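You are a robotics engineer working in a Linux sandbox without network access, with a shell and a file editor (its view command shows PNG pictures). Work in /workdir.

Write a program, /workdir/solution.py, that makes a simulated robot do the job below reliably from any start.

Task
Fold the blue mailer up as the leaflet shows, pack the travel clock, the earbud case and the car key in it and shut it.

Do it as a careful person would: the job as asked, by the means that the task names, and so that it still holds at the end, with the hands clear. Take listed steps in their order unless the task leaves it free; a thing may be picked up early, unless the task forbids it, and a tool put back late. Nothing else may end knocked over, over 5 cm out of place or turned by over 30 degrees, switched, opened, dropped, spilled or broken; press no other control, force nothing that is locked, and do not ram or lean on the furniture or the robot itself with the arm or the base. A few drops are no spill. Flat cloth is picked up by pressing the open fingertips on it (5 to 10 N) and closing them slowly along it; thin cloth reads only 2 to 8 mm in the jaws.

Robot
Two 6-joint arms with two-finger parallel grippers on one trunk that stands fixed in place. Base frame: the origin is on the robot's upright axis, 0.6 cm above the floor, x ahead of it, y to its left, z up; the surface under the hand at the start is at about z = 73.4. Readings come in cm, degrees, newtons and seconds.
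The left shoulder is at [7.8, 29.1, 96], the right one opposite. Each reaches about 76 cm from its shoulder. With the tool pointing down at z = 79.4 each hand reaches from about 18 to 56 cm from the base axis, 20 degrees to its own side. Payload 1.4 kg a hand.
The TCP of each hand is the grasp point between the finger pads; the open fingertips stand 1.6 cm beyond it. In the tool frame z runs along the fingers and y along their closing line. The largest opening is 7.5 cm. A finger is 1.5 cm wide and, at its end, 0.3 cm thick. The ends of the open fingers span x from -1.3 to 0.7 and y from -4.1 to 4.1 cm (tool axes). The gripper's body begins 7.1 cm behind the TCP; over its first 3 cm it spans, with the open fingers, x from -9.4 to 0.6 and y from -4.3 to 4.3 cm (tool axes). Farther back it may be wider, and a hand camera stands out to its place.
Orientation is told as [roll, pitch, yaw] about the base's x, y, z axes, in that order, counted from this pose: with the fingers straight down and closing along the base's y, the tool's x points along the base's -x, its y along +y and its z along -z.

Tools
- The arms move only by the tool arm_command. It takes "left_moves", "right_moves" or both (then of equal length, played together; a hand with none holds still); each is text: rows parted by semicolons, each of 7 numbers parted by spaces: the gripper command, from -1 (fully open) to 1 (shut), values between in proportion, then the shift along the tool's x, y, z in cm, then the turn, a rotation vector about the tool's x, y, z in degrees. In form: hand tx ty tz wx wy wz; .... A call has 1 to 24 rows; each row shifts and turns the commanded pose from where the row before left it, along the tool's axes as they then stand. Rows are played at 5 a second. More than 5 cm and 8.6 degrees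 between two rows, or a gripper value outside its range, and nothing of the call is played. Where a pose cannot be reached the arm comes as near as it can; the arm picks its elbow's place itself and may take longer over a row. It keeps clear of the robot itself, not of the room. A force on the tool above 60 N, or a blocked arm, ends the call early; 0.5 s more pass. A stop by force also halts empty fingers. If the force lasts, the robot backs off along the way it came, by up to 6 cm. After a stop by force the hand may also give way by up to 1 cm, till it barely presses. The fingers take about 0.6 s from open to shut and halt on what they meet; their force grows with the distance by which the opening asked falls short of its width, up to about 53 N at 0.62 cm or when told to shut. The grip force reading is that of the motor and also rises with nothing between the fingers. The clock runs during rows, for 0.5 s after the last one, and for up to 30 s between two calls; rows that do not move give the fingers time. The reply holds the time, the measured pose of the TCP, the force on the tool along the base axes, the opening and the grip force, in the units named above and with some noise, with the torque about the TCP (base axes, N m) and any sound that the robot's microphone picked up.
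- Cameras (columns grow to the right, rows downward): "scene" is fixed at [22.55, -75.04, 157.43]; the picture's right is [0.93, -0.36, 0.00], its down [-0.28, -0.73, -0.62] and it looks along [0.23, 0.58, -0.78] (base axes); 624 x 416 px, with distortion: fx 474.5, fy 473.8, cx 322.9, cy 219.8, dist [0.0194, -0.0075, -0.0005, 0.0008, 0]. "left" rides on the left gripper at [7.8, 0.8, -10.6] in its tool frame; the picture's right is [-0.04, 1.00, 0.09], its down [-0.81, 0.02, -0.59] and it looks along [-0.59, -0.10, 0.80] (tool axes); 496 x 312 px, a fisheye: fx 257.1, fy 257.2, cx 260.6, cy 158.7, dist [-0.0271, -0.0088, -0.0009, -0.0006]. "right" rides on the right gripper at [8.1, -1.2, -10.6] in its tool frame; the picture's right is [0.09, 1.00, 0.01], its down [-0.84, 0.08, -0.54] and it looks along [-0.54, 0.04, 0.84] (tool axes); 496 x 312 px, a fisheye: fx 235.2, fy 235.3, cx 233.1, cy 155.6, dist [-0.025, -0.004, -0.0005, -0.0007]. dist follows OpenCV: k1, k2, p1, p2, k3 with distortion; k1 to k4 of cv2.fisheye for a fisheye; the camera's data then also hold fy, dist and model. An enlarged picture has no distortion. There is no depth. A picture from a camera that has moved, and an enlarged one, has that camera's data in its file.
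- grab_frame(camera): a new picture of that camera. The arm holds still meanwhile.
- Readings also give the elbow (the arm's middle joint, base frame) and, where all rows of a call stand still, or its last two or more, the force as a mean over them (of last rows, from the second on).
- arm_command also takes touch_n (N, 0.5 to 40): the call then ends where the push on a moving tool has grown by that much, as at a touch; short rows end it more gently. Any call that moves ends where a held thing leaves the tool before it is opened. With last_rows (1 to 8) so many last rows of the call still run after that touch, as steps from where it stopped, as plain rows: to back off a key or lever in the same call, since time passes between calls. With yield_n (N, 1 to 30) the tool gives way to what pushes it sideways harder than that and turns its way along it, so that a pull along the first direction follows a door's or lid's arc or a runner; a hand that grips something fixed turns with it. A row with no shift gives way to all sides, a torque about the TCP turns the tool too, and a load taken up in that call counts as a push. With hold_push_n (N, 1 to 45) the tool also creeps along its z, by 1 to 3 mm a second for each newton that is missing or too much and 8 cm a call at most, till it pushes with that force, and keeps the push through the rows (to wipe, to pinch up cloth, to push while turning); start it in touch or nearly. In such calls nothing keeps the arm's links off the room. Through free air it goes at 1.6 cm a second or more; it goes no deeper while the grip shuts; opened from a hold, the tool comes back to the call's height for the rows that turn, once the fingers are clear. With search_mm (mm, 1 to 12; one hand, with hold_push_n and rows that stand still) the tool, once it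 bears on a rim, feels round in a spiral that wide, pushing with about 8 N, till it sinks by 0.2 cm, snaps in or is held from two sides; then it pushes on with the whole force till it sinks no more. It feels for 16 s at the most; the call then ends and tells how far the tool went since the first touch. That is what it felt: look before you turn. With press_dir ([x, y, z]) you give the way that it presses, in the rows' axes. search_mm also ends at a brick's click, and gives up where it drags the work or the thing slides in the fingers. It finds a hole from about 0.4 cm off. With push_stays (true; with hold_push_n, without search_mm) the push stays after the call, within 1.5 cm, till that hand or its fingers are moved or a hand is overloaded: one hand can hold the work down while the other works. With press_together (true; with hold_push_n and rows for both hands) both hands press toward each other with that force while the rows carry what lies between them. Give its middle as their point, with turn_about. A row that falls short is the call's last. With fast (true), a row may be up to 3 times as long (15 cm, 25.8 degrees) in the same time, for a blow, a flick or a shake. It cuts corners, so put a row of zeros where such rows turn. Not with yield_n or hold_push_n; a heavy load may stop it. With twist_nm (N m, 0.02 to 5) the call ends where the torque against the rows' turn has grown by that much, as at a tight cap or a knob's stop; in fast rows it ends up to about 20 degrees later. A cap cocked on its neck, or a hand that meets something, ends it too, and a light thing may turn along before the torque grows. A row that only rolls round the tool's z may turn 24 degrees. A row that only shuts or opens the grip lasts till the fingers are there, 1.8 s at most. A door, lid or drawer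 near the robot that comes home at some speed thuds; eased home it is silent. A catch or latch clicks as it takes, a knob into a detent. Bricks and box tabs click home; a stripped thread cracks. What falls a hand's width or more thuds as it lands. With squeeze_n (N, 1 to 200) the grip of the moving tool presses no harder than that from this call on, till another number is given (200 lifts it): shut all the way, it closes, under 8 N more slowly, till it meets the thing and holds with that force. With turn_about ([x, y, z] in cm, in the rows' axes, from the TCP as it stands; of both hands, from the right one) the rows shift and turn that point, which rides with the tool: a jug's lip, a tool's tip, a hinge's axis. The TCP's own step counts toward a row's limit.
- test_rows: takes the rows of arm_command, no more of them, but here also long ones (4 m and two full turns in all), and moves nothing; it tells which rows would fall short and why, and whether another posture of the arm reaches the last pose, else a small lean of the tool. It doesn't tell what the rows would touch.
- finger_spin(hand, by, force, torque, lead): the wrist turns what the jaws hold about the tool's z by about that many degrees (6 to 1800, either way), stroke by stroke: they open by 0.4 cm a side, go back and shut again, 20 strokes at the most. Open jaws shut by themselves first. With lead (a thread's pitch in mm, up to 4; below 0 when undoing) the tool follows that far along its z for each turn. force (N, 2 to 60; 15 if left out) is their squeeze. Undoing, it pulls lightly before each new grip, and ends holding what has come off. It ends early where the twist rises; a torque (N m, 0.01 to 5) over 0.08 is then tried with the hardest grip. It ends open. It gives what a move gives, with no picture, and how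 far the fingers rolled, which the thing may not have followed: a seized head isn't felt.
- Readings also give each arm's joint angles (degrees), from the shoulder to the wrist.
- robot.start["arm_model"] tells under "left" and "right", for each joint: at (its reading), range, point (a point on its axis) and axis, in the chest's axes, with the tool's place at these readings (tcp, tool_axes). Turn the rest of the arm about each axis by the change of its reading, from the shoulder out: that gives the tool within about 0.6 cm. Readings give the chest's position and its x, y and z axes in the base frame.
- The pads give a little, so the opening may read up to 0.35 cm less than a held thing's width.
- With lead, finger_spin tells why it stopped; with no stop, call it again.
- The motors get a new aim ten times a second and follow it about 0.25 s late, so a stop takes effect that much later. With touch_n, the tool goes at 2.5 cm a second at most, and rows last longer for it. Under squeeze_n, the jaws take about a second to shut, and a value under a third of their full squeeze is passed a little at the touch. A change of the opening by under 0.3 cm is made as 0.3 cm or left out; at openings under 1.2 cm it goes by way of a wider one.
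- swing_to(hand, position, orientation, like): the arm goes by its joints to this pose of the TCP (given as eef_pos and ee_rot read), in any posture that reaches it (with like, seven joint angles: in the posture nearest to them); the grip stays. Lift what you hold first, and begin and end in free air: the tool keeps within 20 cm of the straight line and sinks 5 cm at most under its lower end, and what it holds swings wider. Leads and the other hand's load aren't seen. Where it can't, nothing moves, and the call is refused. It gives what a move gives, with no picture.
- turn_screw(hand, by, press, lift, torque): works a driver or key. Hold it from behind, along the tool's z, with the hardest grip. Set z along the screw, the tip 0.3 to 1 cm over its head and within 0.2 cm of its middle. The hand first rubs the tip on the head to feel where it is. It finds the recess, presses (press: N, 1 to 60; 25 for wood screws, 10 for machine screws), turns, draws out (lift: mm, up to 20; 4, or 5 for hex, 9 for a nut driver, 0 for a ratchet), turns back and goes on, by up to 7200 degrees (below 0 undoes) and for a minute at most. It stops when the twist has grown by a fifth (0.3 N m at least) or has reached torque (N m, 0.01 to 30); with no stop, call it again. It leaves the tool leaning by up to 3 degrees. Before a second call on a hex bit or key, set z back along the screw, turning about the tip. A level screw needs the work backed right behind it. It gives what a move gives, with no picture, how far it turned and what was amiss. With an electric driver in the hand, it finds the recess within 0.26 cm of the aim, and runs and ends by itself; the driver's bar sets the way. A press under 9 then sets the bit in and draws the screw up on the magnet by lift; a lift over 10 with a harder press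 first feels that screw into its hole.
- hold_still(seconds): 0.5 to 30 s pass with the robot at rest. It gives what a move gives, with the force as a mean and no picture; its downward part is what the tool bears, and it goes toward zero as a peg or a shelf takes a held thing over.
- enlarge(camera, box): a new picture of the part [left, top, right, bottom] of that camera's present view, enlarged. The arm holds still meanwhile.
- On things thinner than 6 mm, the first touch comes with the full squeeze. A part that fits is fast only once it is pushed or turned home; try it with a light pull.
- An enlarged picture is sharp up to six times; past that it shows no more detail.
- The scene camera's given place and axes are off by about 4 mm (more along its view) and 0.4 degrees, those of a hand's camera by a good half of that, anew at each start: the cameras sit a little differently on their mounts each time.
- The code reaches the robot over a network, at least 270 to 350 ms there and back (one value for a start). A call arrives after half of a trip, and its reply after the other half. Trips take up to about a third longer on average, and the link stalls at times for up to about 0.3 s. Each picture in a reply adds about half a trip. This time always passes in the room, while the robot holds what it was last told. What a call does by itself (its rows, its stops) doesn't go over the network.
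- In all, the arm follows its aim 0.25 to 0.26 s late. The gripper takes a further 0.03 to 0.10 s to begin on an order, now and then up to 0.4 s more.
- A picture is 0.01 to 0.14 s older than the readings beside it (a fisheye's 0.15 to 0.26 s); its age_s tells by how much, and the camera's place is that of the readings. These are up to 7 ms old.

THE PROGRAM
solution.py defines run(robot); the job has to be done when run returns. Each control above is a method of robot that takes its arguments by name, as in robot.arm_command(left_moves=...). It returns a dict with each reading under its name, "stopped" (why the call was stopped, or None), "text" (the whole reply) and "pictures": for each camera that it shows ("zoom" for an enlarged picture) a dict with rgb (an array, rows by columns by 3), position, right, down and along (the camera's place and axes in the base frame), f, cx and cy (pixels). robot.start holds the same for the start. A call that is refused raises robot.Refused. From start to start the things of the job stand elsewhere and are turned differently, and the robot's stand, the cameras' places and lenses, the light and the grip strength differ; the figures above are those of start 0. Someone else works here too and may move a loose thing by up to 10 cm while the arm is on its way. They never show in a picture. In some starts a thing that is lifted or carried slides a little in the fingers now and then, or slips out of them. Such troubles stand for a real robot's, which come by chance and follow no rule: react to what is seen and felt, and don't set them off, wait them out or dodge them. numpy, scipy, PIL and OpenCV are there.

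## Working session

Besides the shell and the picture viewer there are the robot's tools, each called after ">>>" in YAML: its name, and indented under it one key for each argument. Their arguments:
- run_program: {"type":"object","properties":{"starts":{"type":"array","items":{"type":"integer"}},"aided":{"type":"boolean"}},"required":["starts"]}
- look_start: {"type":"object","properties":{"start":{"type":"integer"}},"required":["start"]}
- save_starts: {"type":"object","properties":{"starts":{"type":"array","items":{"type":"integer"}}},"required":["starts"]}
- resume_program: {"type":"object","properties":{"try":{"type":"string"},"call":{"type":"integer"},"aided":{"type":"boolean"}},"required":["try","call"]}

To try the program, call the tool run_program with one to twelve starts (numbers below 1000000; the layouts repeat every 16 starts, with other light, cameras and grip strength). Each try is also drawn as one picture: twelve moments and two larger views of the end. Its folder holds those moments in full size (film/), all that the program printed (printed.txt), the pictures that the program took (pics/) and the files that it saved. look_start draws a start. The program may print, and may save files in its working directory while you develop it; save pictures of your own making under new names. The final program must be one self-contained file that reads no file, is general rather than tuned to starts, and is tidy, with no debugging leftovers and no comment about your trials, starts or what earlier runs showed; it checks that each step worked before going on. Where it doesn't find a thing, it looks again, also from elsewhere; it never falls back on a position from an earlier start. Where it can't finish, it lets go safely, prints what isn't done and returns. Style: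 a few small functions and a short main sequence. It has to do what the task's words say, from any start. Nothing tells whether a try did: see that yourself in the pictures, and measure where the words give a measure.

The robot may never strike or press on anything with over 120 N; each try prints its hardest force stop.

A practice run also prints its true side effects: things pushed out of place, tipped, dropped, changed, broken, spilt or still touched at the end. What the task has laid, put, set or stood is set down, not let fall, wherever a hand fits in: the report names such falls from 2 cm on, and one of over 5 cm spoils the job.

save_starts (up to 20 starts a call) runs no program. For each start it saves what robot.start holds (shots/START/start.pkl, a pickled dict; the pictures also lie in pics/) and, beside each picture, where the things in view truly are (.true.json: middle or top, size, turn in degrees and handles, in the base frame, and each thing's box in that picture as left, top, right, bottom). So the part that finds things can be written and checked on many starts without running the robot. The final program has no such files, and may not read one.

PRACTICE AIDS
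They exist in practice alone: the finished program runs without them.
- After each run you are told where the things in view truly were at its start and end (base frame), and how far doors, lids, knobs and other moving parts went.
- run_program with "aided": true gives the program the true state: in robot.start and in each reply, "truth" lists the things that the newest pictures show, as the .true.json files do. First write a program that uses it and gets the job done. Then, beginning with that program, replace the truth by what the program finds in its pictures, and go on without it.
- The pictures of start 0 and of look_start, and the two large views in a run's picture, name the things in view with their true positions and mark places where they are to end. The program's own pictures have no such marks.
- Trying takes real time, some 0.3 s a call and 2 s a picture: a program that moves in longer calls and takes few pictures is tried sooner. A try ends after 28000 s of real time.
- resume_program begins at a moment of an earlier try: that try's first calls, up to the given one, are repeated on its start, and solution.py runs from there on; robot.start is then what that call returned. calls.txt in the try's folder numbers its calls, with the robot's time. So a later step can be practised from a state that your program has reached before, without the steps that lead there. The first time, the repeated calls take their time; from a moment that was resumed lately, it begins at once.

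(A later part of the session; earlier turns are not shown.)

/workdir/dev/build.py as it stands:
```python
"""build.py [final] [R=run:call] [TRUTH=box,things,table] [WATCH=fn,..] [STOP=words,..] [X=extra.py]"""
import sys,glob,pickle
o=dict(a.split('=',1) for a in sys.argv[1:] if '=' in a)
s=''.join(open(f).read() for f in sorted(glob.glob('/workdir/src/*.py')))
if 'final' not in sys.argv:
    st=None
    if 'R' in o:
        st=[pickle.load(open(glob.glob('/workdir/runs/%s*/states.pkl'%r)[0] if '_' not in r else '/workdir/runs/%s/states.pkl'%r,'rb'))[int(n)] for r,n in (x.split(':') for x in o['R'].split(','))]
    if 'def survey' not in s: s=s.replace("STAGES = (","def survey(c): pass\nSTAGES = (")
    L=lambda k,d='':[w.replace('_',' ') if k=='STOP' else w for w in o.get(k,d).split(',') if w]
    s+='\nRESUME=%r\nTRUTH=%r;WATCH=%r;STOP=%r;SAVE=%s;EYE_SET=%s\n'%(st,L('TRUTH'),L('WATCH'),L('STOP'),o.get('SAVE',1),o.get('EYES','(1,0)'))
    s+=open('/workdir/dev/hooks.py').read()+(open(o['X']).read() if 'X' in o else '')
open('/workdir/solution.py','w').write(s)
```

```bash
cd /workdir; cat src/7_fold.py
```

```text
# ---------------------------------------------------------------- laying the blank ready

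LAID, SIDEWAYS, HALF_TURNED, FACING = (39, -1, 1), (38.5, -1, 7), (43, -1, -45), (39.5, 0, -90)  # stations of the mailer: x, y, yaw
# Inner corners of the outline in which a fingertip can push: u, v and the range of the ways that it can push.
NOOKS = [(15.5, 6.3, 180, 270), (15.5, -6.3, 90, 180), (11.2, 12.6, 140, 260), (8.8, 23.6, 180, 255), (0, -11.7, 45, 90)]


def pushes():
    """Pushes on the flat blank, in complex numbers: the nook, and the blank's turn and shift along the push."""
    middle, gyration, rows = 6.3j, 15.5, []
    for (u, v, first, last), share, side, length in product(NOOKS, np.linspace(0, 1, 7), (1, -1), (2, 4, 7, 11, 16)):
        nook, way = complex(side * u, v), cs(first + share * (last - first)) @ [side, 1j]
        centre = middle + 1j * way * gyration ** 2 / ((np.conj(nook - middle) * way).imag + 1e-6)
        turns = np.exp(1j * np.linspace(0, length, 6) / abs(nook - centre) * np.sign((np.conj(nook - centre) * way).imag))
        rows.append((nook, turns, centre * (1 - turns)))
    return map(np.array, zip(*rows))


def flat(T):
    return complex(*T[:2, 0]), complex(*T[:2, 3])


def at_station(c, station, far=2.5, angle=7):
    return (distance(c.box, c.station(*station)) < [far, angle]).all()


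def best_pushes(c):
    """(nook, the fingertip's track, the blank's pose after it) for the pushes that, with one more, get nearest to the station."""
    nooks, turns, shifts = pushes()
    (turn, shift), (goal_turn, goal_shift), rim = flat(c.box), flat(c.station(*LAID)), OUTLINE[::12, :2] @ [1, 1j]
    limit = max(62.5 + c.ahead, (turn * rim + shift).real.max())

    def outcome(turn, shift):
        tips, turn, shift = shift + turn * (turns * nooks[:, None] + shifts), turn * turns, shift + turn * shifts
        trouble = np.maximum(0, (turn[..., None] * rim + shift[..., None]).real.max((1, 2)) - limit) * 2
        trouble += 99 * ((np.hypot(tips.real - 6, np.abs(tips.imag) - 30) > 60) | (tips.real < 24) | (on_table(c, tips) < 3)).any(1)
        trouble += 9 * np.maximum(0, 6 - on_table(c, shift + 6.3j * turn)[:, -1])
        off = np.abs(shift - goal_shift + 6.3j * (turn - goal_turn))[:, -1], 16 * np.angle(turn[:, -1] / goal_turn)
        return turn[:, -1], shift[:, -1], tips, trouble, np.hypot(*off)
    next_turns, next_shifts, tips, trouble, miss = outcome(turn, shift)
    after = [np.add(*outcome(t, s)[3:]).min() if bad < 99 else 0 for t, s, bad in zip(next_turns, next_shifts, trouble)]
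    for i in np.argsort(trouble + .5 * miss + np.minimum(miss, np.add(after, 1)) + c.random.normal(0, .3, len(miss)))[:60]:
        yield nooks[i], tips[i], pose([next_shifts[i].real, next_shifts[i].imag, c.level], [0, 0, np.angle(next_turns[i], deg=True)])


def shove(c):
    """Push the flat blank toward its station with a fingertip that slides on the table."""
    for nook, tips, box in best_pushes(c):
        entry, *track = [np.array([p.real, p.imag]) for p in (tips[0] + 2.2 * flat(c.box)[0] * clearest_way(nook), *tips)]
        ways = unit(np.gradient(track, axis=0))
        path = [(entry, 5, (0, 0, 0)), (entry, 1, (0, 0, 0)), (entry, -.15, (0, 0, -3))] + [(p, -.15, (*3 * w, -3)) for p, w in zip(track, ways)]
        options = []
        for hand, lean, head in product(HANDS, (0, -12, 15), range(0, 360, 30)):
            keys = [key([*p, c.level + z], lean * unit([6, 30 * SIDE[hand]] - entry), head, push=push) for p, z, push in path]
            if (ease := c.ease(hand, *keys[::2])) > 0 and (dig := digging(hand, keys[3].pose, ways[0])) < .8:
                options.append((min(3, ease) - abs(lean) / 25 - 6 * max(.3, dig) + c.random.normal(0, .3), hand, keys))
        if options:
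            _, hand, keys = max(options, key=lambda option: option[0])
            c.stand_by(HANDS[hand == 'left'], 'far')
            c.travel(hand, keys[0])
            c.go(hand, *keys[1:3], step=1.5, wait=2)
            c.go(hand, *keys[3:], step=1.2, wait=1)
            c.box = box
            return c.let_go(hand)
    raise Stuck('no hand gets at the blank')


def clearest_way(nook):
    ways = np.exp(1j * np.radians(np.arange(0, 360, 10)))
    points = np.c_[(nook + 2.2 * ways).real, (nook + 2.2 * ways).imag]
    return ways[np.min([outside(p.corners, points) for p in PANELS.values()], 0).argmax()]


# ---------------------------------------------------------------- ways to handle the card

def pin(c, role, point, lean, force, what='card'):
    """Hold the card down with a fingertip."""
    if c.held[c.hand(role)]:
        c.let_go(role)
    c.travel(role, key([*point, 7], lean, 180))
    c.go(role, *[key([*point, z], lean, 180) for z in (2, 1, .5)],
         *[key([*point, .15], lean, 180, push=(0, 0, -f)) for f in np.linspace(0, force, 4)], wait=1)
    c.held[c.hand(role)] = what


def unpin(c, role, point, lean):
    c.go(role, *[key([*point, z], lean, 180) for z in (0, 0, 1, 8)])
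    c.held[c.hand(role)] = None


def prise(c, role, hinge, out, length, head, push, lift=5):
    """Bend a flat panel up: a fingertip presses on its cut edge and takes it along by friction."""
    way = cs(out)

    def at(far, z, along=0, up=0):
        return key([*(hinge + far * way), z], 7 * way, head, 4, np.sign(cs(head - 90) @ way), [*along * way, up])
    c.travel(role, at(length + .5, 6))
    c.go(role, at(length + .5, 1), wait=1)
    c.go(role, *[at(length + .5, -.15, 0, -7)] * 2, *[at(length, -.15, *-f) for f in np.linspace((6, 7), (push, 5), 5)], step=.5, wait=1)
    c.go(role, *[at(*(length * cs(a) - [0, .15]), *(lift * min(1, a / 20) * cs(a + 90) - push * cs(a)))
                 for a in 65 * np.linspace(0, 1, 20) ** 2], wait=1)
    c.go(role, at(*(length + 2.5) * cs(45)), at(length + 2, 9))


def grip(hinge, out, head, slant, angle, far=3, gap=0, rise=None):
    """The jaws round a panel that stands up by this angle, that far from its hinge; rise is the tool's own angle."""
    way, tilt = cs(out), 90 - (angle if rise is None else rise)
    T = pose(np.add(hinge, far * np.r_[cs(angle)[0] * way, cs(angle)[1]]), [-tilt * way[1], tilt * way[0], 0])
    return on(T, key([0, 0, 0], slant * cs(head), head, gap))


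def pinch(c, role, name, handle, angle, least_rise=33):
    rise = max(least_rise, angle)
    c.travel(role, grip(*handle, angle + 6, 9.5, 3.5, rise + 6))
    c.go(role, *[grip(*handle, angle + up, far, gap, rise) for up, far, gap in ((0, 7.5, 3.5), (1, 5, 2.7), (3, 3, 1.7), (3, 3, 0))],
         step=1.3, wait=3, squeeze_n=200)
    c.check_grip(role, name)


def carry(c, role, k, station):
    """Slide the mailer to a station, or as far toward it as the hand can go."""
    by = change(c.box, c.station(*station))
    boxes = [changed(c.box, s * by) for s in np.linspace(0, 1, 9)]
    while len(boxes) > 1 and c.ease(role, k, box=boxes[-1]) < -.5:
        boxes.pop()
    c.go(c.hand(role), *[c.placed(role, shifted(k, 0, 0, .25), box) for box in boxes], step=2, turn=5, wait=1)
    c.box = boxes[-1]
    c.check_grip(role, c.held[c.hand(role)])


# ---------------------------------------------------------------- the front and the back wall

FRONT_HANDLE, FRONT_HOLD = ((-2, -5.9, 0), -90, 180, 12), ((-4.8, -5.9, 0), -90, 180, 35)
BASE_PIN = (-2, -3.5), (-8, -46)


def flap_handle(back):
    return (-1, *([5.9, 0] + 17.77 * cs(back))), 90, 180, 6


def prise_front(c):
    pin(c, 'l', (-3, -.3), (-5, 30), 32)
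    prise(c, 'r', np.array([-3, -5.9]), -90, 6.29, 180, 15)
    unpin(c, 'l', (-3, -.3), (-5, 30))
    c.expect({'front': 28})


def prise_flap(c):
    pin(c, 'r', (-1.5, 18.5), (-6, -33), 32)
    prise(c, 'l', np.array([-1.5, 23.67]), 90, 5.76, 180, 13)
    unpin(c, 'r', (-1.5, 18.5), (-6, -33))
    c.expect({'flap': 28})


def raise_back(c):
    """Pull the back wall up by the lid's flap. The base stays pinned, as the lid's weight would now tip it over."""
    start = max(0, c.angle('back') + .65 * c.angle('lid'))
    pinch(c, 'l', 'flap', flap_handle(start), sum(map(c.angle, ('back', 'lid', 'flap'))))
    if c.held[c.hand('r')] != 'base':
        carry(c, 'l', grip(*flap_handle(start), 33 + .47 * start), SIDEWAYS)
        c.expect({'flap': 32})
        c.look()
        pin(c, 'r', *BASE_PIN, 20, 'base')
    c.go('l', *[grip(*flap_handle(b), 33 + .47 * b)._replace(push=[0, *(1.3 * cs(b + 90) + np.interp(b, [30, 90], [5, 2]) * cs(b))])
                for b in np.linspace(start, 130, 23)], step=2, wait=1)
    c.go('l', *[shifted(grip(*flap_handle(b), 50 + .3 * b), 0, 0, .5) for b in np.linspace(120, 62, 8)],
         *[grip(*flap_handle(62), 70, far, gap) for far, gap in ((3, 1.5), (3, 3), (3, 4), (9, 4))])
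    c.held[c.hand('l')] = None
    c.expect({'back': 55, 'lid': -2, 'flap': 3})


def crease_back(c):
    """Bend the back wall nearly flat onto the base, so that it springs back to upright."""
    def at(angle, force=0, off=0):
        return key(spot('back', [angle], -2, 11.5, -.3) + [0, off, .4 * off], (-5, np.interp(angle, [55, 135], [62, 12])), 180,
                   push=(0, -.2 * force, -force))
    start = min(75, c.angle('back'))
    c.travel('l', at(start - 15, off=3))
    if c.held[c.hand('r')] != 'base':
        pin(c, 'r', *BASE_PIN, 20, 'base')
    c.go('l', *[at(a) for a in np.linspace(start - 15, 132, 12)])
    c.go('l', *[at(*step) for step in ((143, 6), (150, 16), (157, 22), (163, 25))], step=.3, wait=2)
    c.go('l', at(168, 30), step=.3, wait=2)
    c.go('l', at(172, 35), step=.3, wait=2)
    c.go('l', *[at(a) for a in np.linspace(145, 65, 12)], at(65, off=8))
    unpin(c, 'r', *BASE_PIN)
    c.expect({'back': 88, 'lid': -12, 'back ear+': -40, 'back ear-': -40})


def raise_front(c):
    """Crease the front wall, and begin to turn the mailer by it toward the robot."""
    pinch(c, 'r', 'front wall', FRONT_HANDLE, c.angle('front'))
    c.go('r', *[shifted(grip(*FRONT_HANDLE, a), 0, 0, .3) for a in (*np.linspace(max(33, c.angle('front')), 105, 12), 105, 90, 75, 60)])
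    carry(c, 'r', grip(*FRONT_HANDLE, 57), HALF_TURNED)
    c.let_go('r')
    c.expect({'front': 54})


def face_robot(c):
    """Bring the mailer before the robot by its front wall, with the hand and grip that get it farthest."""
    release_front(c)
    angle, by = c.angle('front'), change(c.box, c.station(*FACING))

    def merit(option):
        role, handle = option
        eases = [c.ease(role, grip(*handle, angle + 6, 9.5), grip(*handle, angle))]
        eases += [c.ease(role, grip(*handle, max(angle, 80)), box=changed(c.box, s * by)) for s in np.linspace(0, 1, 7)]
        return np.minimum.accumulate(np.clip(eases, -.5, 1)).sum()
    role, handle = max(((role, ((-s * u, -5.9, 0), -90, 90 + 90 * s, slant)) for role, s, (u, slant) in
                        product('lr', (1, -1), ((2, 12), (4, 22), (4.8, 34), (0, 0)))), key=merit)
    pinch(c, role, 'front wall', handle, angle)
    c.go(role, *[grip(*handle, a) for a in np.linspace(angle, max(angle, 80), 5)])
    carry(c, role, grip(*handle, max(angle, 80)), FACING)
    c.go(role, *[grip(*handle, a) for a in np.linspace(max(angle, 80), max(angle, 62), 4)])
    c.let_go(role)


# ---------------------------------------------------------------- the ears and the side walls

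# The tool's lean (u, v) and heading at an ear's angle.
EAR_POSTURES = {'back': [(-37, 60, 4, -70), (0, 60, 2, -75), (45, 50, -10, -90), (90, 38, -35, -105), (130, 25, -45, -95)],
                'front': [(0, 15, -28, -160), (45, 30, -20, -130), (90, 30, -15, -135), (120, 30, 0, -165), (150, 35, 3, -170)]}


def release_front(c):
    """End the hold on the front wall. While no side wall keeps it up, it is eased down first."""
    for hand in HANDS:
        if c.held[hand] == 'mailer':
            if max(c.angle('outer+'), c.angle('outer-')) < 80:
                c.go(hand, *[on(about(apply(c.box, [0, -5.9, 0]), a * c.box[:3, 0]), c.grasp) for a in np.linspace(0, 32, 5)])
                c.expect({'front': 52})
            c.let_go(hand)
            c.look()


def hold_front(c, force=4):
    """The left hand holds the front wall upright, and by it the mailer."""
    hand = c.hand('l')
    if c.held[hand] != 'mailer' or c.arms.gap(hand) < .1:
        release_front(c)
        pinch(c, 'l', 'front wall', FRONT_HOLD, c.angle('front'), 60)
        c.go('l', *[grip(*FRONT_HOLD, a)._replace(push=(0, 0, -4)) for a in np.linspace(max(60, c.angle('front')), 90, 5)], wait=1)
        c.expect({'front': 89})
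        if not at_station(c, FACING, 1.3, 3):
            carry(c, 'l', grip(*FRONT_HOLD, 90), FACING)
        c.held[hand], c.grasp = 'mailer', c.placed('l', grip(*FRONT_HOLD, 90))
        c.go(hand, c.grasp._replace(push=(0, 0, -min(force, 10))), wait=1)
        c.look()
    c.go(hand, c.grasp._replace(push=(0, 0, -force)))


def fold_ear(c, wall):
    """Sweep an ear round with the fingertips, so far that it springs back to a right angle."""
    name, postures, way = wall + ' ear+', np.array(EAR_POSTURES[wall]), 1 if wall == 'back' else -1

    def at(angle, off=0, away=0):
        *lean, head = [np.interp(angle, postures[:, 0], column) for column in postures.T[1:]]
        v, u = off * cs(max(angle, 0))
        return key(spot(name, [np.clip(c.angle(wall), 80, 88), angle], 13.9, 8.9 * way, -.5) + [u + away, v * way, .6 * away], lean, head)
    hold_front(c)
    start = np.clip(c.angle(name), -50, 70)
    c.travel('r', at(start, 2.8, 6))
    c.go('r', at(start, 2.8), wait=1)
    c.go('r', *[at(a) for a in np.linspace(start, 169 + 3 * way, 17)], wait=2)
    c.go('r', *[at(a) for a in np.linspace(150, 80, 5)], at(80, 0, 8))
    c.expect({name: 89})


def side_handle(outer):
    return np.insert([9.83, 0] + 6.99 * cs(outer), 1, -1.5), 0, -90, 15


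def prise_side(c):
    hold_front(c, 20)
    prise(c, 'r', np.array([16.82, -1.5]), 0, 6.14, -90, 12, 3)
    hold_front(c)
    c.expect({'outer+': 4, 'inner+': 14})


def raise_side(c):
    hold_front(c)
    outer, rise = c.angle('outer+'), sum(map(c.angle, ('outer+', 'top+', 'inner+')))
    pinch(c, 'r', 'side flap', side_handle(outer), rise)
    c.go('r', *[grip(*side_handle(o), e) for o, e in np.linspace((outer, max(33, rise)), (85, 85), 9)], wait=1)
    c.go('r', *[grip(*side_handle(o), 80) for o in (65, 45)], *[grip(*side_handle(45), 80, far, 4) for far in (3, 3, 9)])
    c.held[c.hand('r')] = None
    c.expect({'outer+': 34, 'inner+': 27})


def nudge_back(c):
    """Set the back wall upright by a push on the lid's wing."""
    def at(angle, away=0):
        return key(spot('back', [angle], 12.3, 19.3, -.4) + [away, 0, 0], (45, -8), -90)
    hold_front(c)
    start = c.angle('back') + c.angle('lid') / 2 - 13
    c.travel('r', at(start, 5))
    c.go('r', *[at(a) for a in (start, *np.linspace(start, 92, 6), 92, 80)], at(80, 5))
    c.expect({'back': 89})


def roll_side(c):
    """Push the side flap up and over the ears, and gather it between the jaws."""
    def on_inner(outer, top, inner, far, lean, gap=None, off=0):
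        point = spot('inner+', [outer, top, inner], 16.82 + far, -1.5, -.25 - off)
        return key(point, (lean, -28), -90, 10.05 - point[0] if gap is None else gap, 1)

    def on_outer(outer, lean, gap, off=0):
        return key(spot('outer+', [outer], 14.3, -1.5, -.25 - off), (lean, -28), -90, gap, -1)
    outer, inner = c.angle('outer+'), c.angle('top+') + c.angle('inner+')
    if inner < 65:
        c.travel('r', shifted(on_inner(outer, 0, inner, 3, 55, 0, 2), 3, 0, 3))
        c.go('r', on_inner(outer, 0, inner, 3, 55, 0, 2),
             *[on_inner(outer + (90 - outer) * s, 0, inner, 3 - .8 * s, 55 - 35 * s, 4.5 * s * s) for s in np.linspace(0, 1, 7)])
        c.go('r', *[on_inner(90, 78 * s, inner + (57 - inner) * min(1, 2 * s), 2.2 + 2.2 * s, 20 - 26 * s, 4.5) for s in np.linspace(0, 1, 10)])
    else:
        c.travel('r', shifted(on_outer(outer, 58, 7.5, 1), 6, 0, 4))
        c.go('r', on_outer(outer, 58, 7.5, 1), *[on_outer(a, 58, 7) for a in np.linspace(outer, 90, 7)], on_outer(90, 30, 5))
    c.go('r', *[on_inner(90, 78 - 10 * s, 57 + 55 * s, 4.4 - .7 * s, 6 * s * s - 6) for s in np.linspace(0, 1, 9)], wait=1)


def lock_side(c):
    """Roll the side wall over, squeeze it flat and press its tabs home with the palm."""
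    def astride(z, gap):
        return key([9.5, -1.5, z], (0, -28), -90, gap)

    def palm(z, gap, force=0):
        return key([9.5, 3, z], (0, -47), -90, gap, push=(0, 0, -force))
    if c.angle('outer-') < 80:
        nudge_back(c)
        c.look()
    hold_front(c, 5)
    c.arms.heard = ''
    roll_side(c)
    c.go('r', astride(2.8, 0), wait=3, squeeze_n=200)
    c.expect({'outer+': 47, 'top+': 40, 'inner+': 70})
    c.check_grip('r', 'side wall', .4, 1.3)
    c.go('r', *[astride(2.8, 1.7)] * 3, palm(2.4, 1.7), step=1)
    c.go('r', palm(2.4, 0), wait=5, squeeze_n=6)
    for z, force in ((1.7, 0), (1.3, 4), (1.1, 10), (1.1, 16), (1.1, 21)):
        if c.arms.heard.count('click') < 2:
            c.go('r', palm(z, 0, force), step=.3, wait=1)
    c.go('r', palm(1.5, 0), *[palm(1.7, 3)] * 3, palm(5, 3), astride(9, 3), squeeze_n=200)
    c.held[c.hand('r')] = None
    c.expect({'outer+': 90, 'top+': 80, 'inner+': 100, 'front ear+': 90, 'back ear+': 90})
```

```bash
cd /workdir; cat src/8_pack.py src/9_main.py
```

```text
# ---------------------------------------------------------------- the three things

PACKING_LEAN = 27  # keeps the gripper's body off the upright lid
SLOTS = {'earbud case': -3.6, 'car key': 3.9, 'travel clock': .4}  # u at which each is set down


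def grasps(c, thing, lean):
    """(ease, hand, key) for the ways to take a thing across its width, the easiest first."""
    heads = thing.yaw + np.arange(0, 360, 90 if thing.name == 'travel clock' else 180)
    options = [(hand, key([*thing.place, c.level + .6], lean * cs(head), head, 7.5)) for hand, head in product(HANDS, heads)]
    return sorted(((c.ease(hand, k, shifted(k, 0, 0, 8), drawn_back(k, 7)), hand, k) for hand, k in options), key=lambda option: -option[0])


def rake(c, thing):
    """Draw a thing toward the nearer shoulder with the fingertips."""
    hand = HANDS[int(thing.place[1] < 0)]
    way = unit([6, 30 * SIDE[hand]] - thing.place)
    keys = [key([*(thing.place + far * way), c.level + z], lean * way, np.degrees(np.arctan2(way[1], way[0])), 2)
            for far, z, lean in ((-6, 5, 50), (-6, .7, 50), (0, .7, 35), (7, .7, 20), (5, 7, 20))]
    c.travel(hand, keys[0])
    c.go(hand, *keys[1:], step=1.5)
    c.things[thing.name] = thing._replace(place=thing.place + 9 * way)


def pick_up(c, name, choose, height):
    """Lift a thing with the hand and key that choose gives for it. It is looked at anew on the way down."""
    thing = c.things[name]
    hand, k = choose(thing)
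    if c.arms.pose(HANDS[hand == 'left'])[2, 3] < c.level + 16:
        c.stand_by(HANDS[hand == 'left'])
    c.travel(hand, drawn_back(k, 7))
    if not look_closely(c, name, hand, 2):
        survey(c, [name])
        raise Stuck('the %s had to be sought' % name)
    k = on(pose([*c.things[name].place, 0], [0, 0, turn_between(thing, c.things[name])]) @ pose([*-thing.place, 0]), k)
    c.go(hand, drawn_back(k, 4))
    if c.go(hand, k, step=1, touch_n=8):
        raise Stuck('a finger met something beside the %s' % name)
    look_closely(c, name, hand, 1.3)
    c.go(hand, opened(k, 0), wait=6, squeeze_n=22)
    c.go(hand, shifted(opened(k, 0), 0, 0, height), step=2)
    check_load(c, hand, name)
    return hand


def check_load(c, hand, name):
    c.check_grip(hand, name, SIZES[name][0] - 1.1, SIZES[name][0] + 1)


def set_down(c, hand, k, height, slack):
    name = c.held[hand]
    c.travel(hand, shifted(k, 0, 0, height))
    check_load(c, hand, name)
    c.go(hand, k, step=1, touch_n=10)
    if c.arms.pose(hand)[2, 3] > k.pose[2, 3] + 1.2:
        c.go(hand, k._replace(push=(0, 0, -6)), step=.5, wait=2)
    check_load(c, hand, name)
    loose = opened(k, min(7.5, c.arms.gap(hand) + slack))
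    c.go(hand, loose, wait=3, squeeze_n=200)
    c.held[hand] = None
    c.things[name] = c.things[name]._replace(place=apply(k.pose, TIP)[:2], yaw=yaw_of(k.pose))
    c.go(hand, shifted(loose, 0, 0, height), step=2)


def fairway(c):
    """Points of the table over which the blank and the hands may sweep."""
    stations = [c.box, c.station(*SIDEWAYS)]
    boxes = [changed(c.box, s * change(*stations)) for s in np.linspace(0, 1, 12)]
    turning = [changed(c.station(*a), s * change(c.station(*a), c.station(*b)))
               for a, b in ((SIDEWAYS, HALF_TURNED), (HALF_TURNED, FACING)) for s in np.linspace(0, 1, 6)]
    blank = np.vstack(list(FILL.values()))[::3]
    return cKDTree(np.vstack([apply(M, blank) for M in boxes] + [apply(M, blank[blank[:, 1] < 12]) for M in turning])[:, :2])


def put_aside(c, name):
    """Move a thing to a free place from which it is easily packed."""
    swept, others, goal = fairway(c), np.array([t.place for t in c.things.values() if t.name != name]), {}
    places = np.array(list(product(range(26, 52 + int(c.ahead), 3), range(-54, 55, 3))), float)
    free = np.min([swept.query(places)[0] - 9, on_table(c, places @ [1, 1j]) - 6, cKDTree(others).query(places)[0] - 10], 0)

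    def choose(thing):
        options = [(min(2, ease) - lean / 50, hand, k, lean) for lean in (0, 15, -15, 30) for ease, hand, k in grasps(c, thing, lean) if ease > 0]
        options = [(min(merit, elbow_room(c, name, k)), hand, k, lean) for merit, hand, k, lean in options]
        best = []
        for i in np.argsort(np.linalg.norm(places - thing.place, axis=1) - 8 * np.minimum(free, 3))[:25]:
            for merit, hand, k, lean in sorted(options, key=lambda option: -option[0])[:6]:
                head = np.degrees(np.arctan2(30 * SIDE[hand] - places[i, 1], 6 - places[i, 0]))
                down, up = [key([*places[i], c.level + .6], tilt * cs(head), head) for tilt in (lean, PACKING_LEAN)]
                ease = c.ease(hand, down, up, shifted(down, 0, 0, 8), shifted(up, 0, 0, 8))
                best.append((min(merit, ease) + min(free[i], 3) / 2 - np.linalg.norm(places[i] - thing.place) / 60, hand, k, down))
        if not best:
            rake(c, thing)
            raise Stuck('the %s lay too far out to take' % name)
        _, hand, k, goal['key'] = max(best, key=lambda option: option[0])
        return hand, k
    set_down(c, pick_up(c, name, choose, 4), goal['key'], 4, 2)


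def elbow_room(c, name, k):
    """How far the open fingers stay from the other things."""
    fingers = apply(k.pose, [TIP + [0, y, 0] for y in (-4.2, 4.2)])[:, :2]
    return min(np.linalg.norm(fingers - t.place, axis=1).min() - 4 for t in c.things.values() if t.name != name)


def handy(c, name):
    """The best grasp for packing a thing: (merit, hand, key)."""
    return max(((min(ease, 2 * elbow_room(c, name, k) + 1), hand, k) for ease, hand, k in grasps(c, c.things[name], PACKING_LEAN)),
               key=lambda option: option[0])


def in_box(c, name):
    return apply(inv(c.box), [*c.things[name].place, c.level])[:2]


def packed(c, name):
    return (np.abs(in_box(c, name)) < [8, 5]).all()


def pack(c, name):
    """Lay a thing in the mailer. For the last one the jaws first spread the other two apart."""
    release_front(c)
    merit, hand, _ = handy(c, name)
    if merit < 0:
        return put_aside(c, name)
    if name == 'travel clock':
        def at(z, gap):
            return on(c.box, key([SLOTS[name], -.2, z], (0, -PACKING_LEAN), -90, gap))
        c.travel(hand, at(10, 0))
        c.go(hand, at(.9, 0), step=1, touch_n=8)
        wide = min(6.5, c.things[name].width + .6)
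        c.go(hand, *[at(.9, gap) for gap in (*np.linspace(0, wide, 12), wide, wide, 4.5)], at(10, 4.5))
    hand = pick_up(c, name, lambda thing: handy(c, name)[1:], 9)
    set_down(c, hand, on(c.box, key([SLOTS[name], -.2, .95], (0, -PACKING_LEAN))), 10.5, .8)


# ---------------------------------------------------------------- the lid

UPRIGHT = 88  # the back wall's angle between the locked side walls


def fold_wing(c):
    """Sweep the wing round against the lid and squeeze it there, so that it springs back to a right angle."""
    def upright(lid):
        return fold('lid', {'back': UPRIGHT, 'lid': lid}) @ inv(fold('back', {'back': 90}))

    def at(angle, lid=0, off=0, away=0):
        point = spot('wing+', [90, 0, angle], 12.7, 18 + angle / 70, -.25 - off) + [away, 0, 0]
        return on(upright(lid), key(point, (60, 0), 180, max(0, np.interp(angle, [100, 160], [7.6, 6.3]) - point[1]), -1))

    def squeeze(gap, away=0):
        return on(upright(0), key([5.8 + .84 * away, 5.75 + .3 * gap, 14.5 + .54 * away], (57, 0), 180, gap))
    hold_front(c, 10)
    start, lid = max(0, c.angle('wing+') - 10), c.angle('back') + c.angle('lid') - UPRIGHT
    c.travel('r', at(start, lid, 2.5, 5))
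    c.go('r', at(start, lid, 2.5), wait=1)
    c.go('r', *[at(a, np.interp(a, [90, 140], [3, 0])) for a in np.linspace(start, 155, 15)])
    c.go('r', squeeze(0), wait=4, squeeze_n=200)
    c.go('r', *[squeeze(3)] * 3, squeeze(3, 7))
    c.expect({'wing+': 93, 'lid': -2})


def crease_flap(c):
    def at(flap, lid=0, gap=0, away=0):
        T = fold('flap', {'back': UPRIGHT, 'lid': lid, 'flap': flap}) @ inv(fold('back', {'back': 90}))
        return on(T, key([5.3 + away, 5.9, 20.6], (60, 0), 180, gap))
    hold_front(c, 10)
    flap, lid = c.angle('flap'), c.angle('lid')
    c.travel('r', at(flap, lid, 4, 6))
    c.go('r', at(flap, lid, 4), at(flap, lid), wait=3, squeeze_n=200)
    c.check_grip('r', 'flap')
    c.go('r', *[at(flap + (112 - flap) * s, lid - (30 + lid) * s * s) for s in np.linspace(0, 1, 12)], wait=1)
    c.go('r', *[at(112 - 55 * s, 21 * s * s - 30) for s in np.linspace(0, 1, 6)], *[at(57, -9, 3)] * 3, at(57, -9, 3, 7))
    c.held[c.hand('r')] = None
    c.expect({'flap': 52, 'lid': -9})


def shut(c):
    """While the left hand backs the box, one finger of the right lowers the lid and the other tucks its flap in."""
    def backing(off=0, away=0, force=0):
        return key([1.5 - away, 7.05 + off, 2.8 + .3 * away], (-58, 0), push=(0, -force, 0))

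    def on_flap(lid, flap, off=0):
        lean = np.interp(lid, [0, 50], [45, 25]), np.interp(lid, [0, 50], [-10, 5])
        return key(spot('flap', [90, lid, flap], 0, 27, -.3 - off), lean, 0, 7.2, 1)

    def astride(lid, flap, force=0):
        top = spot('lid', [90, lid], 0, 20.8, -.2)
        span = top - spot('flap', [90, lid, flap], 0, 27.9, -.35)
        roll = min(np.interp(lid, [0, 50], [-15, 5]), -np.degrees(np.arctan2(span[2], span[1])))
        return on(about(top, [-roll, 0, 0]), key(top, (np.interp(lid, [0, 50], [45, 25]), 0), 0, min(7.4, np.linalg.norm(span)), -1,
                                                 (0, *(-force * cs(90 + lid)))))

    def on_lid(lid, off=0, force=0):
        return key(spot('lid', [90, lid], 0, 20.8, -.2 - off), (25, np.interp(lid, [67, 78], [-25, -5])), 0,
                   np.interp(lid, [67, 78], [5, 7]), -1, (0, 0, -force))
    release_front(c)
    lid, flap, hand = c.angle('lid'), c.angle('flap'), c.hand('r')
    c.travel('l', backing(2.5, 8))
    c.go('l', backing(2), backing(), wait=1)
    c.travel('r', on_flap(lid, flap, 2.5))
    c.go('r', *[on_flap(a, flap) for a in np.arange(lid, 26, 6)], *[astride(a, 35) for a in (38, 46, 53) if a > lid - 8], wait=1)
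    c.go('r', *[astride(53, 50 + 55 * s, 4 * s) for s in np.linspace(0, 1, 8)])
    c.go('l', backing(force=2))
    c.arms.trim[hand] = change(c.arms.pose(hand), c.placed('r', astride(53, 105)).pose)
    c.go('r', astride(53, 105, 4), wait=1)
    c.go('r', *[astride(a, 111, 4) for a in np.linspace(53, 67, 6)], wait=1)
    c.arms.trim[hand] = np.zeros(6)
    c.go('r', *[on_lid(a) for a in np.linspace(69, 80, 5)])
    c.go('r', *[on_lid(a) for a in np.linspace(83, 91, 3)], on_lid(91, 0, 2), wait=1)
    c.go('r', on_lid(90), on_lid(90, 1), on_lid(90, 6))
    c.go('l', backing(2.5), backing(2.5, 8))
    c.expect({'lid': 90, 'flap': 90})


# ---------------------------------------------------------------- the job

Step = namedtuple('Step', 'what done do')


def work(c, *steps, tries=4):
    """Again and again do the first of the steps that the cameras do not show as done."""
    counts = dict.fromkeys(steps, 0)
    while step := next((s for s in steps if not s.done()), None):
        counts[step] += 1
        if counts[step] > tries:
            raise Stuck('could not ' + step.what)
        try:
            step.do(c)
        except Stuck as why:
            print('To %s: %s' % (step.what, why))
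            withdraw(c, keep=('mailer', 'base'))
        c.look()


def withdraw(c, keep=()):
    for hand in map(c.hand, 'rl'):
        if c.held[hand] not in keep and (c.held[hand] or c.arms.pose(hand)[2, 3] < c.level + 21):
            with suppress(Stuck):
                c.let_go(hand)


def bent(c, least, *names):
    return lambda: sum(map(c.angle, names)) > least


def facing(c):
    return Step('turn the mailer to the robot', lambda: at_station(c, FACING), face_robot)


def lay_ready(c):
    c.mirrored = bool(abs(yaw_of(c.box)) > 90)
    for name in SLOTS:
        work(c, Step('move the %s out of the way' % name, lambda: fairway(c).query(c.things[name].place)[0] > 7, lambda c: put_aside(c, name)), tries=8)
    work(c, Step('slide the blank into reach', lambda: at_station(c, LAID, 2.5, 6), shove), tries=12)


def raise_walls(c):
    work(c, Step('lift the front wall', bent(c, 15, 'front'), prise_front))
    work(c, Step("lift the lid's flap", bent(c, 15, 'back', 'lid', 'flap'), prise_flap),
         Step('raise the back wall', bent(c, 36, 'back'), raise_back),
         Step('crease the back wall', lambda: c.angle('back') > 75 and 'base' not in c.held.values(), crease_back))
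    work(c, Step('raise the front wall', bent(c, 42, 'front'), raise_front), facing(c))


def ear_steps(c):
    return [Step('fold the %s ear' % wall, bent(c, 65, wall + ' ear+'), lambda c, wall=wall: fold_ear(c, wall)) for wall in ('back', 'front')]


def fold_ears(c):
    for c.mirrored in (c.mirrored, not c.mirrored):
        work(c, facing(c), *ear_steps(c))


def lock_sides(c):
    for c.mirrored in (c.mirrored, not c.mirrored):
        work(c, facing(c), Step('lift the side flap', bent(c, 11, 'outer+', 'top+', 'inner+'), prise_side),
             Step('raise the side wall', lambda: 2 * c.angle('outer+') + c.angle('inner+') > 42, raise_side),
             Step('lock the side wall', bent(c, 255, 'outer+', 'top+', 'inner+'), lock_side))


def pack_things(c):
    work(c, facing(c), *[Step('pack the ' + name, lambda name=name: packed(c, name), lambda c, name=name: pack(c, name)) for name in SLOTS], tries=8)


def close_lid(c):
    for c.mirrored in (c.mirrored, not c.mirrored):
        work(c, facing(c), Step("fold the lid's wing", bent(c, 80, 'wing+'), fold_wing))
    work(c, Step("crease the lid's flap", bent(c, 35, 'flap'), crease_flap), Step('shut the lid', bent(c, 174, 'back', 'lid'), shut))


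STAGES = (('find the mailer', calibrate), ('find the three things', survey), ('lay the blank ready', lay_ready),
          ('raise the front and back walls', raise_walls), ('fold the ears in', fold_ears), ('lock the side walls', lock_sides),
          ('pack the three things', pack_things), ('shut the lid', close_lid))


def run(robot):
    c = Cell(robot)
    for index, (_, stage) in enumerate(STAGES):
        try:
            stage(c)
        except Stuck as why:
            print('Stopped: %s. Not done: %s.' % (why, '; '.join(what for what, _ in STAGES[index:])))
            return withdraw(c)
    print('The mailer is folded, packed and shut.')
```

```bash
cd /workdir/dev; python3 build.py R=077_start2:491 X=x_t.py SAVE=0 && echo ok; cat hooks.py; cat x_top.py
```

```text
ok


# ======================= development hooks (not part of the final program)
import pickle, zlib, time as _time, traceback
np.set_printoptions(suppress=True, linewidth=200, precision=2)
_NAMES = {'front wall': 'front', 'back wall': 'back', 'lid': 'lid', 'tuck flap': 'flap'}
for _n, _s in (('left', '-'), ('right', '+')):
    _NAMES.update({_n + ' ' + a: b + _s for a, b in (('front ear', 'front ear'), ('back ear', 'back ear'), ('outer wall', 'outer'), ('wall top', 'top'), ('inner wall', 'inner'), ('lid wing', 'wing'))})
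_SH = lambda n: {'front': 'F', 'back': 'B'}.get(n, n if n in ('lid', 'flap') else ''.join(w[0] for w in n.split()) + n[-1])
class _D: n = 0; truth = {}; G = np.eye(4); states = {}; last = {}; stage = 0; looks = 0; log = []; c = None
_print = print
def _say(*a):
    _D.said.append(' '.join(map(str, a))); open('log.txt', 'w').write('\n'.join(_D.said) + '\n')
print = _say; _D.said = []
def _detail(*a):
    _D.log.append(' '.join(map(str, a))); open('detail.txt', 'w').write('\n'.join(_D.log) + '\n')
class _Robot:
    def __init__(s, r): s.r = r; s.start = r.start; s.Refused = r.Refused; s.take(r.start)
    def take(s, r):
        for t in r.get('truth') or []: _D.truth[t['name']] = dict(t, n=_D.n)
    def __getattr__(s, k):
        def f(**a):
            r = getattr(s.r, k)(**a); _D.n += 1
            if r.get('pictures'): s.take(r)
            if k == 'arm_command':
                extra = [l for l in r['text'].split('\n') if l and not l.startswith(('clock', 'left_', 'right_', 'chest', 'left joints', 'right joints', 'stops so', 'stopped in'))]
                if extra or r['stopped']: _say('   !! #%d' % _D.n, (r['stopped'] or '')[:100], [e[:190] for e in extra])
            return r
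        return f
def _true_state():
    T = _D.truth
    if 'blue mailer' not in T: return None
    m = T['blue mailer']; A = [(0, 0)]; B = [m['centre'][:2]]
    for n, p in {'back wall': (0, 5.9), 'front wall': (0, -5.9), 'left outer wall': (-9.83, 0), 'right outer wall': (9.83, 0)}.items():
        t = T.get('blue mailer ' + n)
        if t and t['n'] >= _D.since: A.append(p); B.append(t['pivot'][:2])
    A = np.array(A) @ [1, 1j]; B = np.array(B) @ [1, 1j]
    r = np.sum((B - B.mean()) * np.conj(A - A.mean())) + 40 * np.exp(1j * np.radians(m['yaw'])); r /= abs(r); p = B.mean() - r * A.mean()
    M = pose([p.real, p.imag, m['centre'][2] if m['tilt'] else (m['centre'][2] + m['foot_top_z'][0] + .15) / 2], [0, 0, np.angle(r, deg=True)])
    ang = {_NAMES[n[12:]]: t['now'] for n, t in T.items() if 'now' in t and t['n'] >= _D.since}
    things = {n: (apply(_D.G, T[n]['centre']), T[n]['yaw'] + 90 + yaw_of(_D.G), T[n]['tilt'], T[n]['size'], T[n]['n'] >= _D.since) for n in SIZES if n in T}
    return dict(box=_D.G @ M, angles=ang, tilt=m['tilt'], things=things)
_D.since = 0
def _pack(p):
    d = dict(p.data); d['rgb'] = cv2.imencode('.png', d['rgb'])[1]
    return dict(camera=p.camera, data=d, hands={h: tuple(k[:2]) for h, k in p.hands.items()})
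def _plain(c):
    d = {k: v for k, v in c.__dict__.items() if k not in ('arms', 'scene', 'things', 'grasp')}
    d['arms'] = dict(aim={h: tuple(k) for h, k in c.arms.aim.items()}, error=c.arms.error, reply={k: v for k, v in c.arms.reply.items() if k not in ('pictures', 'truth')})
    if hasattr(c, 'things'): d['things'] = {n: tuple(t) for n, t in c.things.items()}
    if getattr(c, 'grasp', None): d['grasp'] = tuple(c.grasp)
    d['scene'] = dict(c.scene.__dict__, data=dict(c.scene.data, rgb=c.scene.data['rgb'].shape), hands={h: tuple(k) for h, k in c.scene.hands.items()})
    d['scene'] = {k: v for k, v in d['scene'].items() if k in ('camera', 'data', 'hands', 'given', 'pose')}
    return pickle.loads(pickle.dumps(d))
def _restore(c, d):
    d = dict(d); a = d.pop('arms'); c.arms.aim = {h: Key(*k) for h, k in a['aim'].items()}; c.arms.error = a['error']; c.arms.reply = a['reply']
    c.scene = Picture.__new__(Picture); c.scene.__dict__.update(d.pop('scene')); c.scene.data = dict(c.scene.data, rgb=np.zeros(c.scene.data['rgb'], 'u1'))
    if 'things' in d: c.things = {n: Thing(*t) for n, t in d.pop('things').items()}
    if 'grasp' in d: c.grasp = Key(*d.pop('grasp'))
    c.__dict__.update(d)
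def _checkpoint(c):
    _D.states[_D.n] = zlib.compress(pickle.dumps((_plain(c), {k: getattr(_D, k) for k in ('n', 'truth', 'G', 'last', 'stage', 'looks')})))
    pickle.dump(_D.states, open('states.pkl', 'wb'))
_taken = []
_pinit = Picture.__init__
def _pi(s, *a, **k): _pinit(s, *a, **k); _taken.append(s)
Picture.__init__ = _pi
def _dump(tag, c, before, t):
    if SAVE: pickle.dump(dict(tag=tag, n=_D.n, pics=[_pack(p) for p in _taken], before=before, after=_plain(c), truth=t), open('L%03d_%s.pkl' % (_D.looks, tag.replace(' ', '_')), 'wb'))
    _D.looks += 1; _taken.clear()
def _true_things(c, t, names=None):
    for n, v in t['things'].items():
        if v[4] and (names is None or n in names): c.things[n] = Thing(n, v[0][:2], v[1], min(v[3][:2]))
_look = getattr(Cell, 'look', None)
def _dlook(c, *a, **k):
    before = _plain(c); _D.since = _D.n; _taken.clear(); t0 = _time.process_time()
    fail = None
    try: _look(c, *a, **k)
    except Stuck as e: fail = e
    t = _true_state()
    if 'box' in TRUTH: c.box = t['box'].copy(); c.box[2, 3] = c.level; c.angles.update(t['angles'])
    if 'things' in TRUTH: _true_things(c, t)
    ang = t['angles'] if t else c.angles
    ch = {n: a for n, a in ang.items() if abs(a - _D.last.get(n, 0)) > 2.5}; _D.last.update(ch)
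    err = ''
    if t and 'box' not in TRUTH:
        e = change(t['box'], c.box)[[0, 1, 5]]
        err = (' ERR %s' % e.round(1) if (np.abs(e) > [.25, .25, 1.2]).any() else '') + ''.join(' ERR %s=%.0f(%.0f)' % (_SH(n), c.angles[n], a) for n, a in ang.items() if abs(a - c.angles[n]) > 7 and n[:3] not in ('top', 'inn'))
    line = '  #%d (%.1f %.1f %.0f)%s %s%s' % (_D.n, *c.box[:2, 3], yaw_of(c.box), ' tilt%d' % t['tilt'] if t and t['tilt'] > 1 else '', ' '.join('%s=%.0f' % (_SH(n), a) for n, a in sorted(ch.items())), err)
    if t and _D.tag.startswith('pack'): line += ' ' + ' '.join('%s%s y%.0f t%d' % (n[-4:], apply(inv(t['box']), v[0]).round(1), (v[1] - yaw_of(t['box'])) % 180, v[2]) for n, v in t['things'].items() if np.abs(apply(inv(t['box']), v[0])).max() < 12)
    _say(_D.tag, line); _detail('LOOK', line); _dump(_D.tag, c, before, t); _checkpoint(c)
    if fail: raise fail
Cell.look = _dlook; _D.tag = 'start'
_go = Cell.go
def _dgo(c, role, *keys, **k):
    try: return _go(c, role, *keys, **k)
    finally:
        f = traceback.extract_stack()[-2]; h = c.hand(role); r = c.arms.reply
        if f.name != 'travel':
            tip = apply(inv(c.box) @ c.arms.pose(h), TIP) * [-1 if c.mirrored else 1, 1, 1]; extra = ''
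            if f.name in WATCH:
                _D.since = _D.n; c.overview(); t = _true_state(); _taken.pop()
                if t: extra = ' | %s t%d ' % (numbers(inv(c.box) @ t['box'])[[0, 1, 2, 5]].round(1), t['tilt']) + ' '.join('%s=%.0f' % (_SH(n), a) for n, a in sorted(t['angles'].items()) if abs(a - _D.last.get(n, 0)) > 1.5)
            _detail('#%d' % _D.n, f.name, role, 'tip', tip.round(1), 'lag', change(c.arms.aim[h].pose, c.arms.read(h)).round(1), 'F', r[h + '_ft_force'], 'gap', r[h + '_finger_gap'], extra)
Cell.go = _dgo
_work = work
def work(c, *steps, **k):
    def wrap(s):
        def do(c):
            _D.tag = s.what.replace('the ', '').replace("'", '')[:22] + ('~' if c.mirrored else ''); _detail('STEP', _D.tag)
            if any(w in s.what for w in STOP): raise SystemExit
            s.do(c)
        return s._replace(do=do)
    _work(c, *map(wrap, steps), **k)
_calibrate = calibrate
def _dcal(c):
    try: _calibrate(c)
    finally:
        t = _true_state()
        if t and c.box is not None: _D.G = c.box @ inv(t['box']); _say('cal', change(t['box'], c.box)[[0, 1, 2, 5]], c.arms.error['left'][:6].round(1), c.arms.error['right'][:6].round(1), '#%d' % _D.n)
        _dump('cal', c, None, _true_state())
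_survey = survey
def survey(c, *a):
    before = _plain(c); _D.since = _D.n; _taken.clear()
    try: _survey(c, *a)
    finally:
        t = _true_state(); _dump('survey', c, before, t)
        if not a: _D.stage += 1; _checkpoint(c)
        _say('survey #%d %.1f' % (_D.n, c.ahead), *['%s(%.0f %.0f)' % (n[-4:], *v.place) for n, v in c.things.items()])
        for n in (a[0] if a else SIZES):
            if n in c.things: _thing_err(c, t, n, .8, 12)
def _thing_err(c, t, name, far, turn):
    if t and name in t['things']:
        v = t['things'][name]; e = (c.things[name].place - v[0][:2]).round(1), round(turn_between(c.things[name], Thing(name, 0, v[1], 0)))
        if np.abs(e[0]).max() > far or abs(e[1]) > turn: _say('   ERR', name, *e)
_closely = look_closely
def look_closely(c, name, *a):
    before = _plain(c); _D.since = _D.n; _taken.clear()
    try: return _closely(c, name, *a)
    finally:
        t = _true_state(); _dump('close ' + name, c, before, t); _thing_err(c, t, name, .4, 6)
def _stage(i, f):
    def g(c):
        if i >= _D.stage: _D.stage = i; {calibrate: _dcal, _survey: survey}.get(f, f)(c)
    return g
STAGES = tuple((w, _stage(i, f)) for i, (w, f) in enumerate(STAGES))
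_run = run; _cinit = Cell.__init__
def _ci(c, robot):
    if RESUME:
        d, e = min((pickle.loads(zlib.decompress(r)) for r in RESUME), key=lambda s: abs(s[0]['arms']['reply']['clock'] - robot.start['clock']) / 5 + sum(np.abs(np.subtract(s[0]['arms']['reply'][h + '_eef_pos'], robot.start[h + '_eef_pos'])).sum() for h in HANDS)); robot.start = dict(d['arms']['reply'], pictures=dict.fromkeys(HANDS, dict(position=[0, 0, 0], right=[1, 0, 0], down=[0, 1, 0], along=[0, 0, 1])))
    _cinit(c, robot); _D.c = c
    if RESUME:
        _restore(c, d)
        for k, v in e.items(): setattr(_D, k, v)
Cell.__init__ = _ci
def run(robot):
    try: main(Cell(_Robot(robot))) if 'main' in globals() else _run(_Robot(robot))
    except SystemExit: print('dev stop')
    except Exception as e: print(repr(e), [(f.name, f.line[:60]) for f in traceback.extract_tb(e.__traceback__)[-4:]])
    _print(_D.said[-1][:300])
def peek(c, tag='', *cams):
    _D.since = _D.n; c.overview()
    for h in cams: Picture(c.arms, c.hand(h))
    t = _true_state(); r = c.arms.reply; m = [-1 if c.mirrored else 1, 1, 1]
    print(tag, numbers(inv(c.box) @ t['box'])[[0, 1, 2, 5]].round(1), ' '.join('%s=%.0f' % (_SH(n), a) for n, a in sorted(t['angles'].items()) if abs(a - _D.last.get(n, 0)) > 1.5),
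          *[(ro, (m * apply(inv(c.box) @ c.arms.pose(c.hand(ro)), TIP)).round(1).tolist(), r[c.hand(ro) + '_ft_force'], r[c.hand(ro) + '_finger_gap']) for ro in 'r'])

_packf = pack
def pack(c, name):
    _packf(c, name)
    if name == 'travel clock' and packed(c, name):
        before = _plain(c); _D.since = _D.n; _taken.clear()
        for h in sorted(HANDS, key=lambda h: c.arms.pose(h)[2, 3]): c.views([h], ['top']); c.stand_by(h)
        _dump('inside', c, before, _true_state())
```

>>> resume_program:
  try: "077_start2"
  call: 492
  aided: true

```text
start 2: the program ran to its end; ended at 980 s after 41 calls; force stops 0; side effects: lp box front is still touched; lp box right side is still touched; lp box right inner is still touched; lp box right roll is still touched; picture: runs/079_start2/film.png
truly, at the start (base frame, cm): blue mailer middle [41.0, -8.5, 74.6], turned 156.0 degrees; travel clock middle [41.0, 29.2, 75.3], turned 43.0 degrees; blue mailer inside top [40.8, -8.8, 74.7], turned 156.0 degrees; earbud case middle [32.4, -47.2, 75.4], turned -59.0 degrees; car key middle [48.2, 14.0, 75.3], turned 43.0 degrees; blue mailer lid middle [33.6, -24.8, 74.6], turned to -0.0 degrees (shut 90.0, open 0.0); blue mailer back wall middle [37.2, -16.7, 74.6], turned to -0.0 degrees (shut 90.0, open 0.0); blue mailer right lid wing middle [23.5, -20.4, 74.6], turned to 0.0 degrees (shut 90.0, open 0.0); blue mailer tuck flap middle [30.1, -32.6, 74.6], turned to -0.0 degrees (shut 90.0, open 0.0); blue mailer right back ear middle [26.2, -11.6, 74.6], turned to 0.0 degrees (shut 90.0, open 0.0); blue mailer left lid wing middle [43.6, -29.4, 74.6], turned to 0.0 degrees (shut 90.0, open 0.0); blue mailer right front ear middle [33.6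, 4.6, 74.6], turned to -0.0 degrees (shut 90.0, open 0.0); blue mailer right inner wall middle [22.8, -0.3, 74.6], turned to 0.0 degrees (shut 90.0, open 0.0); blue mailer right wall top middle [25.9, -1.7, 74.6], turned to 0.0 degrees (shut 90.0, open 0.0); blue mailer left back ear middle [48.3, -21.6, 74.6], turned to 0.0 degrees (shut 90.0, open 0.0); blue mailer right outer wall middle [29.1, -3.1, 74.6], turned to -0.0 degrees (shut 90.0, open 0.0)
truly, at the end (base frame, cm): blue mailer middle [40.9, 0.0, 74.6], turned -87.0 degrees; earbud case middle [32.4, -47.2, 75.4], turned -59.0 degrees; car key middle [50.6, 38.6, 75.3], turned 100.0 degrees; blue mailer right outer wall middle [41.4, -9.8, 77.7], turned to 90.3 degrees (shut 90.0, open 0.0); blue mailer right inner wall middle [41.4, -9.2, 78.0], turned to 106.7 degrees (shut 90.0, open 0.0); blue mailer right back ear middle [44.6, -9.4, 77.5], turned to 89.8 degrees (shut 90.0, open 0.0); blue mailer right wall top middle [41.4, -9.5, 81.0], turned to 73.6 degrees (shut 90.0, open 0.0); blue mailer right front ear middle [38.0, -9.7, 77.7], turned to 89.9 degrees (shut 90.0, open 0.0); blue mailer left front ear middle [37.1, 9.4, 77.7], turned to 87.3 degrees (shut 90.0, open 0.0); blue mailer front wall middle [34.9, -0.3, 77.7], turned to 88.4 degrees (shut 90.0, open 0.0); blue mailer left back ear middle [43.7, 9.6, 77.5], turned to 90.4 degrees (shut 90.0, open 0.0); blue mailer left outer wall middle [40.3, 12.9, 74.6], turned to 0.2 degrees (shut 90.0, open 0.0); blue mailer back wall middle [46.8, 0.2, 77.7], turned to 91.2 degrees (shut 90.0, open 0.0); blue mailer right lid wing middle [48.3, -10.8, 86.6], turned to 1.0 degrees (shut 90.0, open 0.0); blue mailer left wall top middle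 [40.2, 16.4, 74.6], turned to -0.1 degrees (shut 90.0, open 0.0); blue mailer lid middle [47.8, 0.3, 86.5], turned to -12.6 degrees (shut 90.0, open 0.0)
truly, parts that move: blue mailer lid turns from 90 (shut) to 0 (open) degrees: -0 at the start, -12.6 to -0 on the way, -12.6 at the end; blue mailer back wall turns from 90 (shut) to 0 (open) degrees: -0 at the start, -0 to 92.3 on the way, 91.2 at the end; blue mailer right lid wing turns from 90 (shut) to 0 (open) degrees: 0 at the start, 0 to 1.4 on the way, 1 at the end; blue mailer tuck flap turns from 90 (shut) to 0 (open) degrees: -0 at the start, -0 to -0 on the way, -0 at the end; blue mailer right back ear turns from 90 (shut) to 0 (open) degrees: 0 at the start, 0 to 89.9 on the way, 89.8 at the end; blue mailer left lid wing turns from 90 (shut) to 0 (open) degrees: 0 at the start, 0 to 0 on the way, 0 at the end; blue mailer right front ear turns from 90 (shut) to 0 (open) degrees: -0 at the start, -0 to 89.9 on the way, 89.9 at the end; blue mailer right inner wall turns from 90 (shut) to 0 (open) degrees: 0 at the start, 0 to 118 on the way, 106.7 at the end
#532 closed o90.3 t73.6 i106.7 edge 9.19 0.34 tip [9.6 2.2 1.6] [-10.  -6.  27.] gap 0.86 59.8
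```

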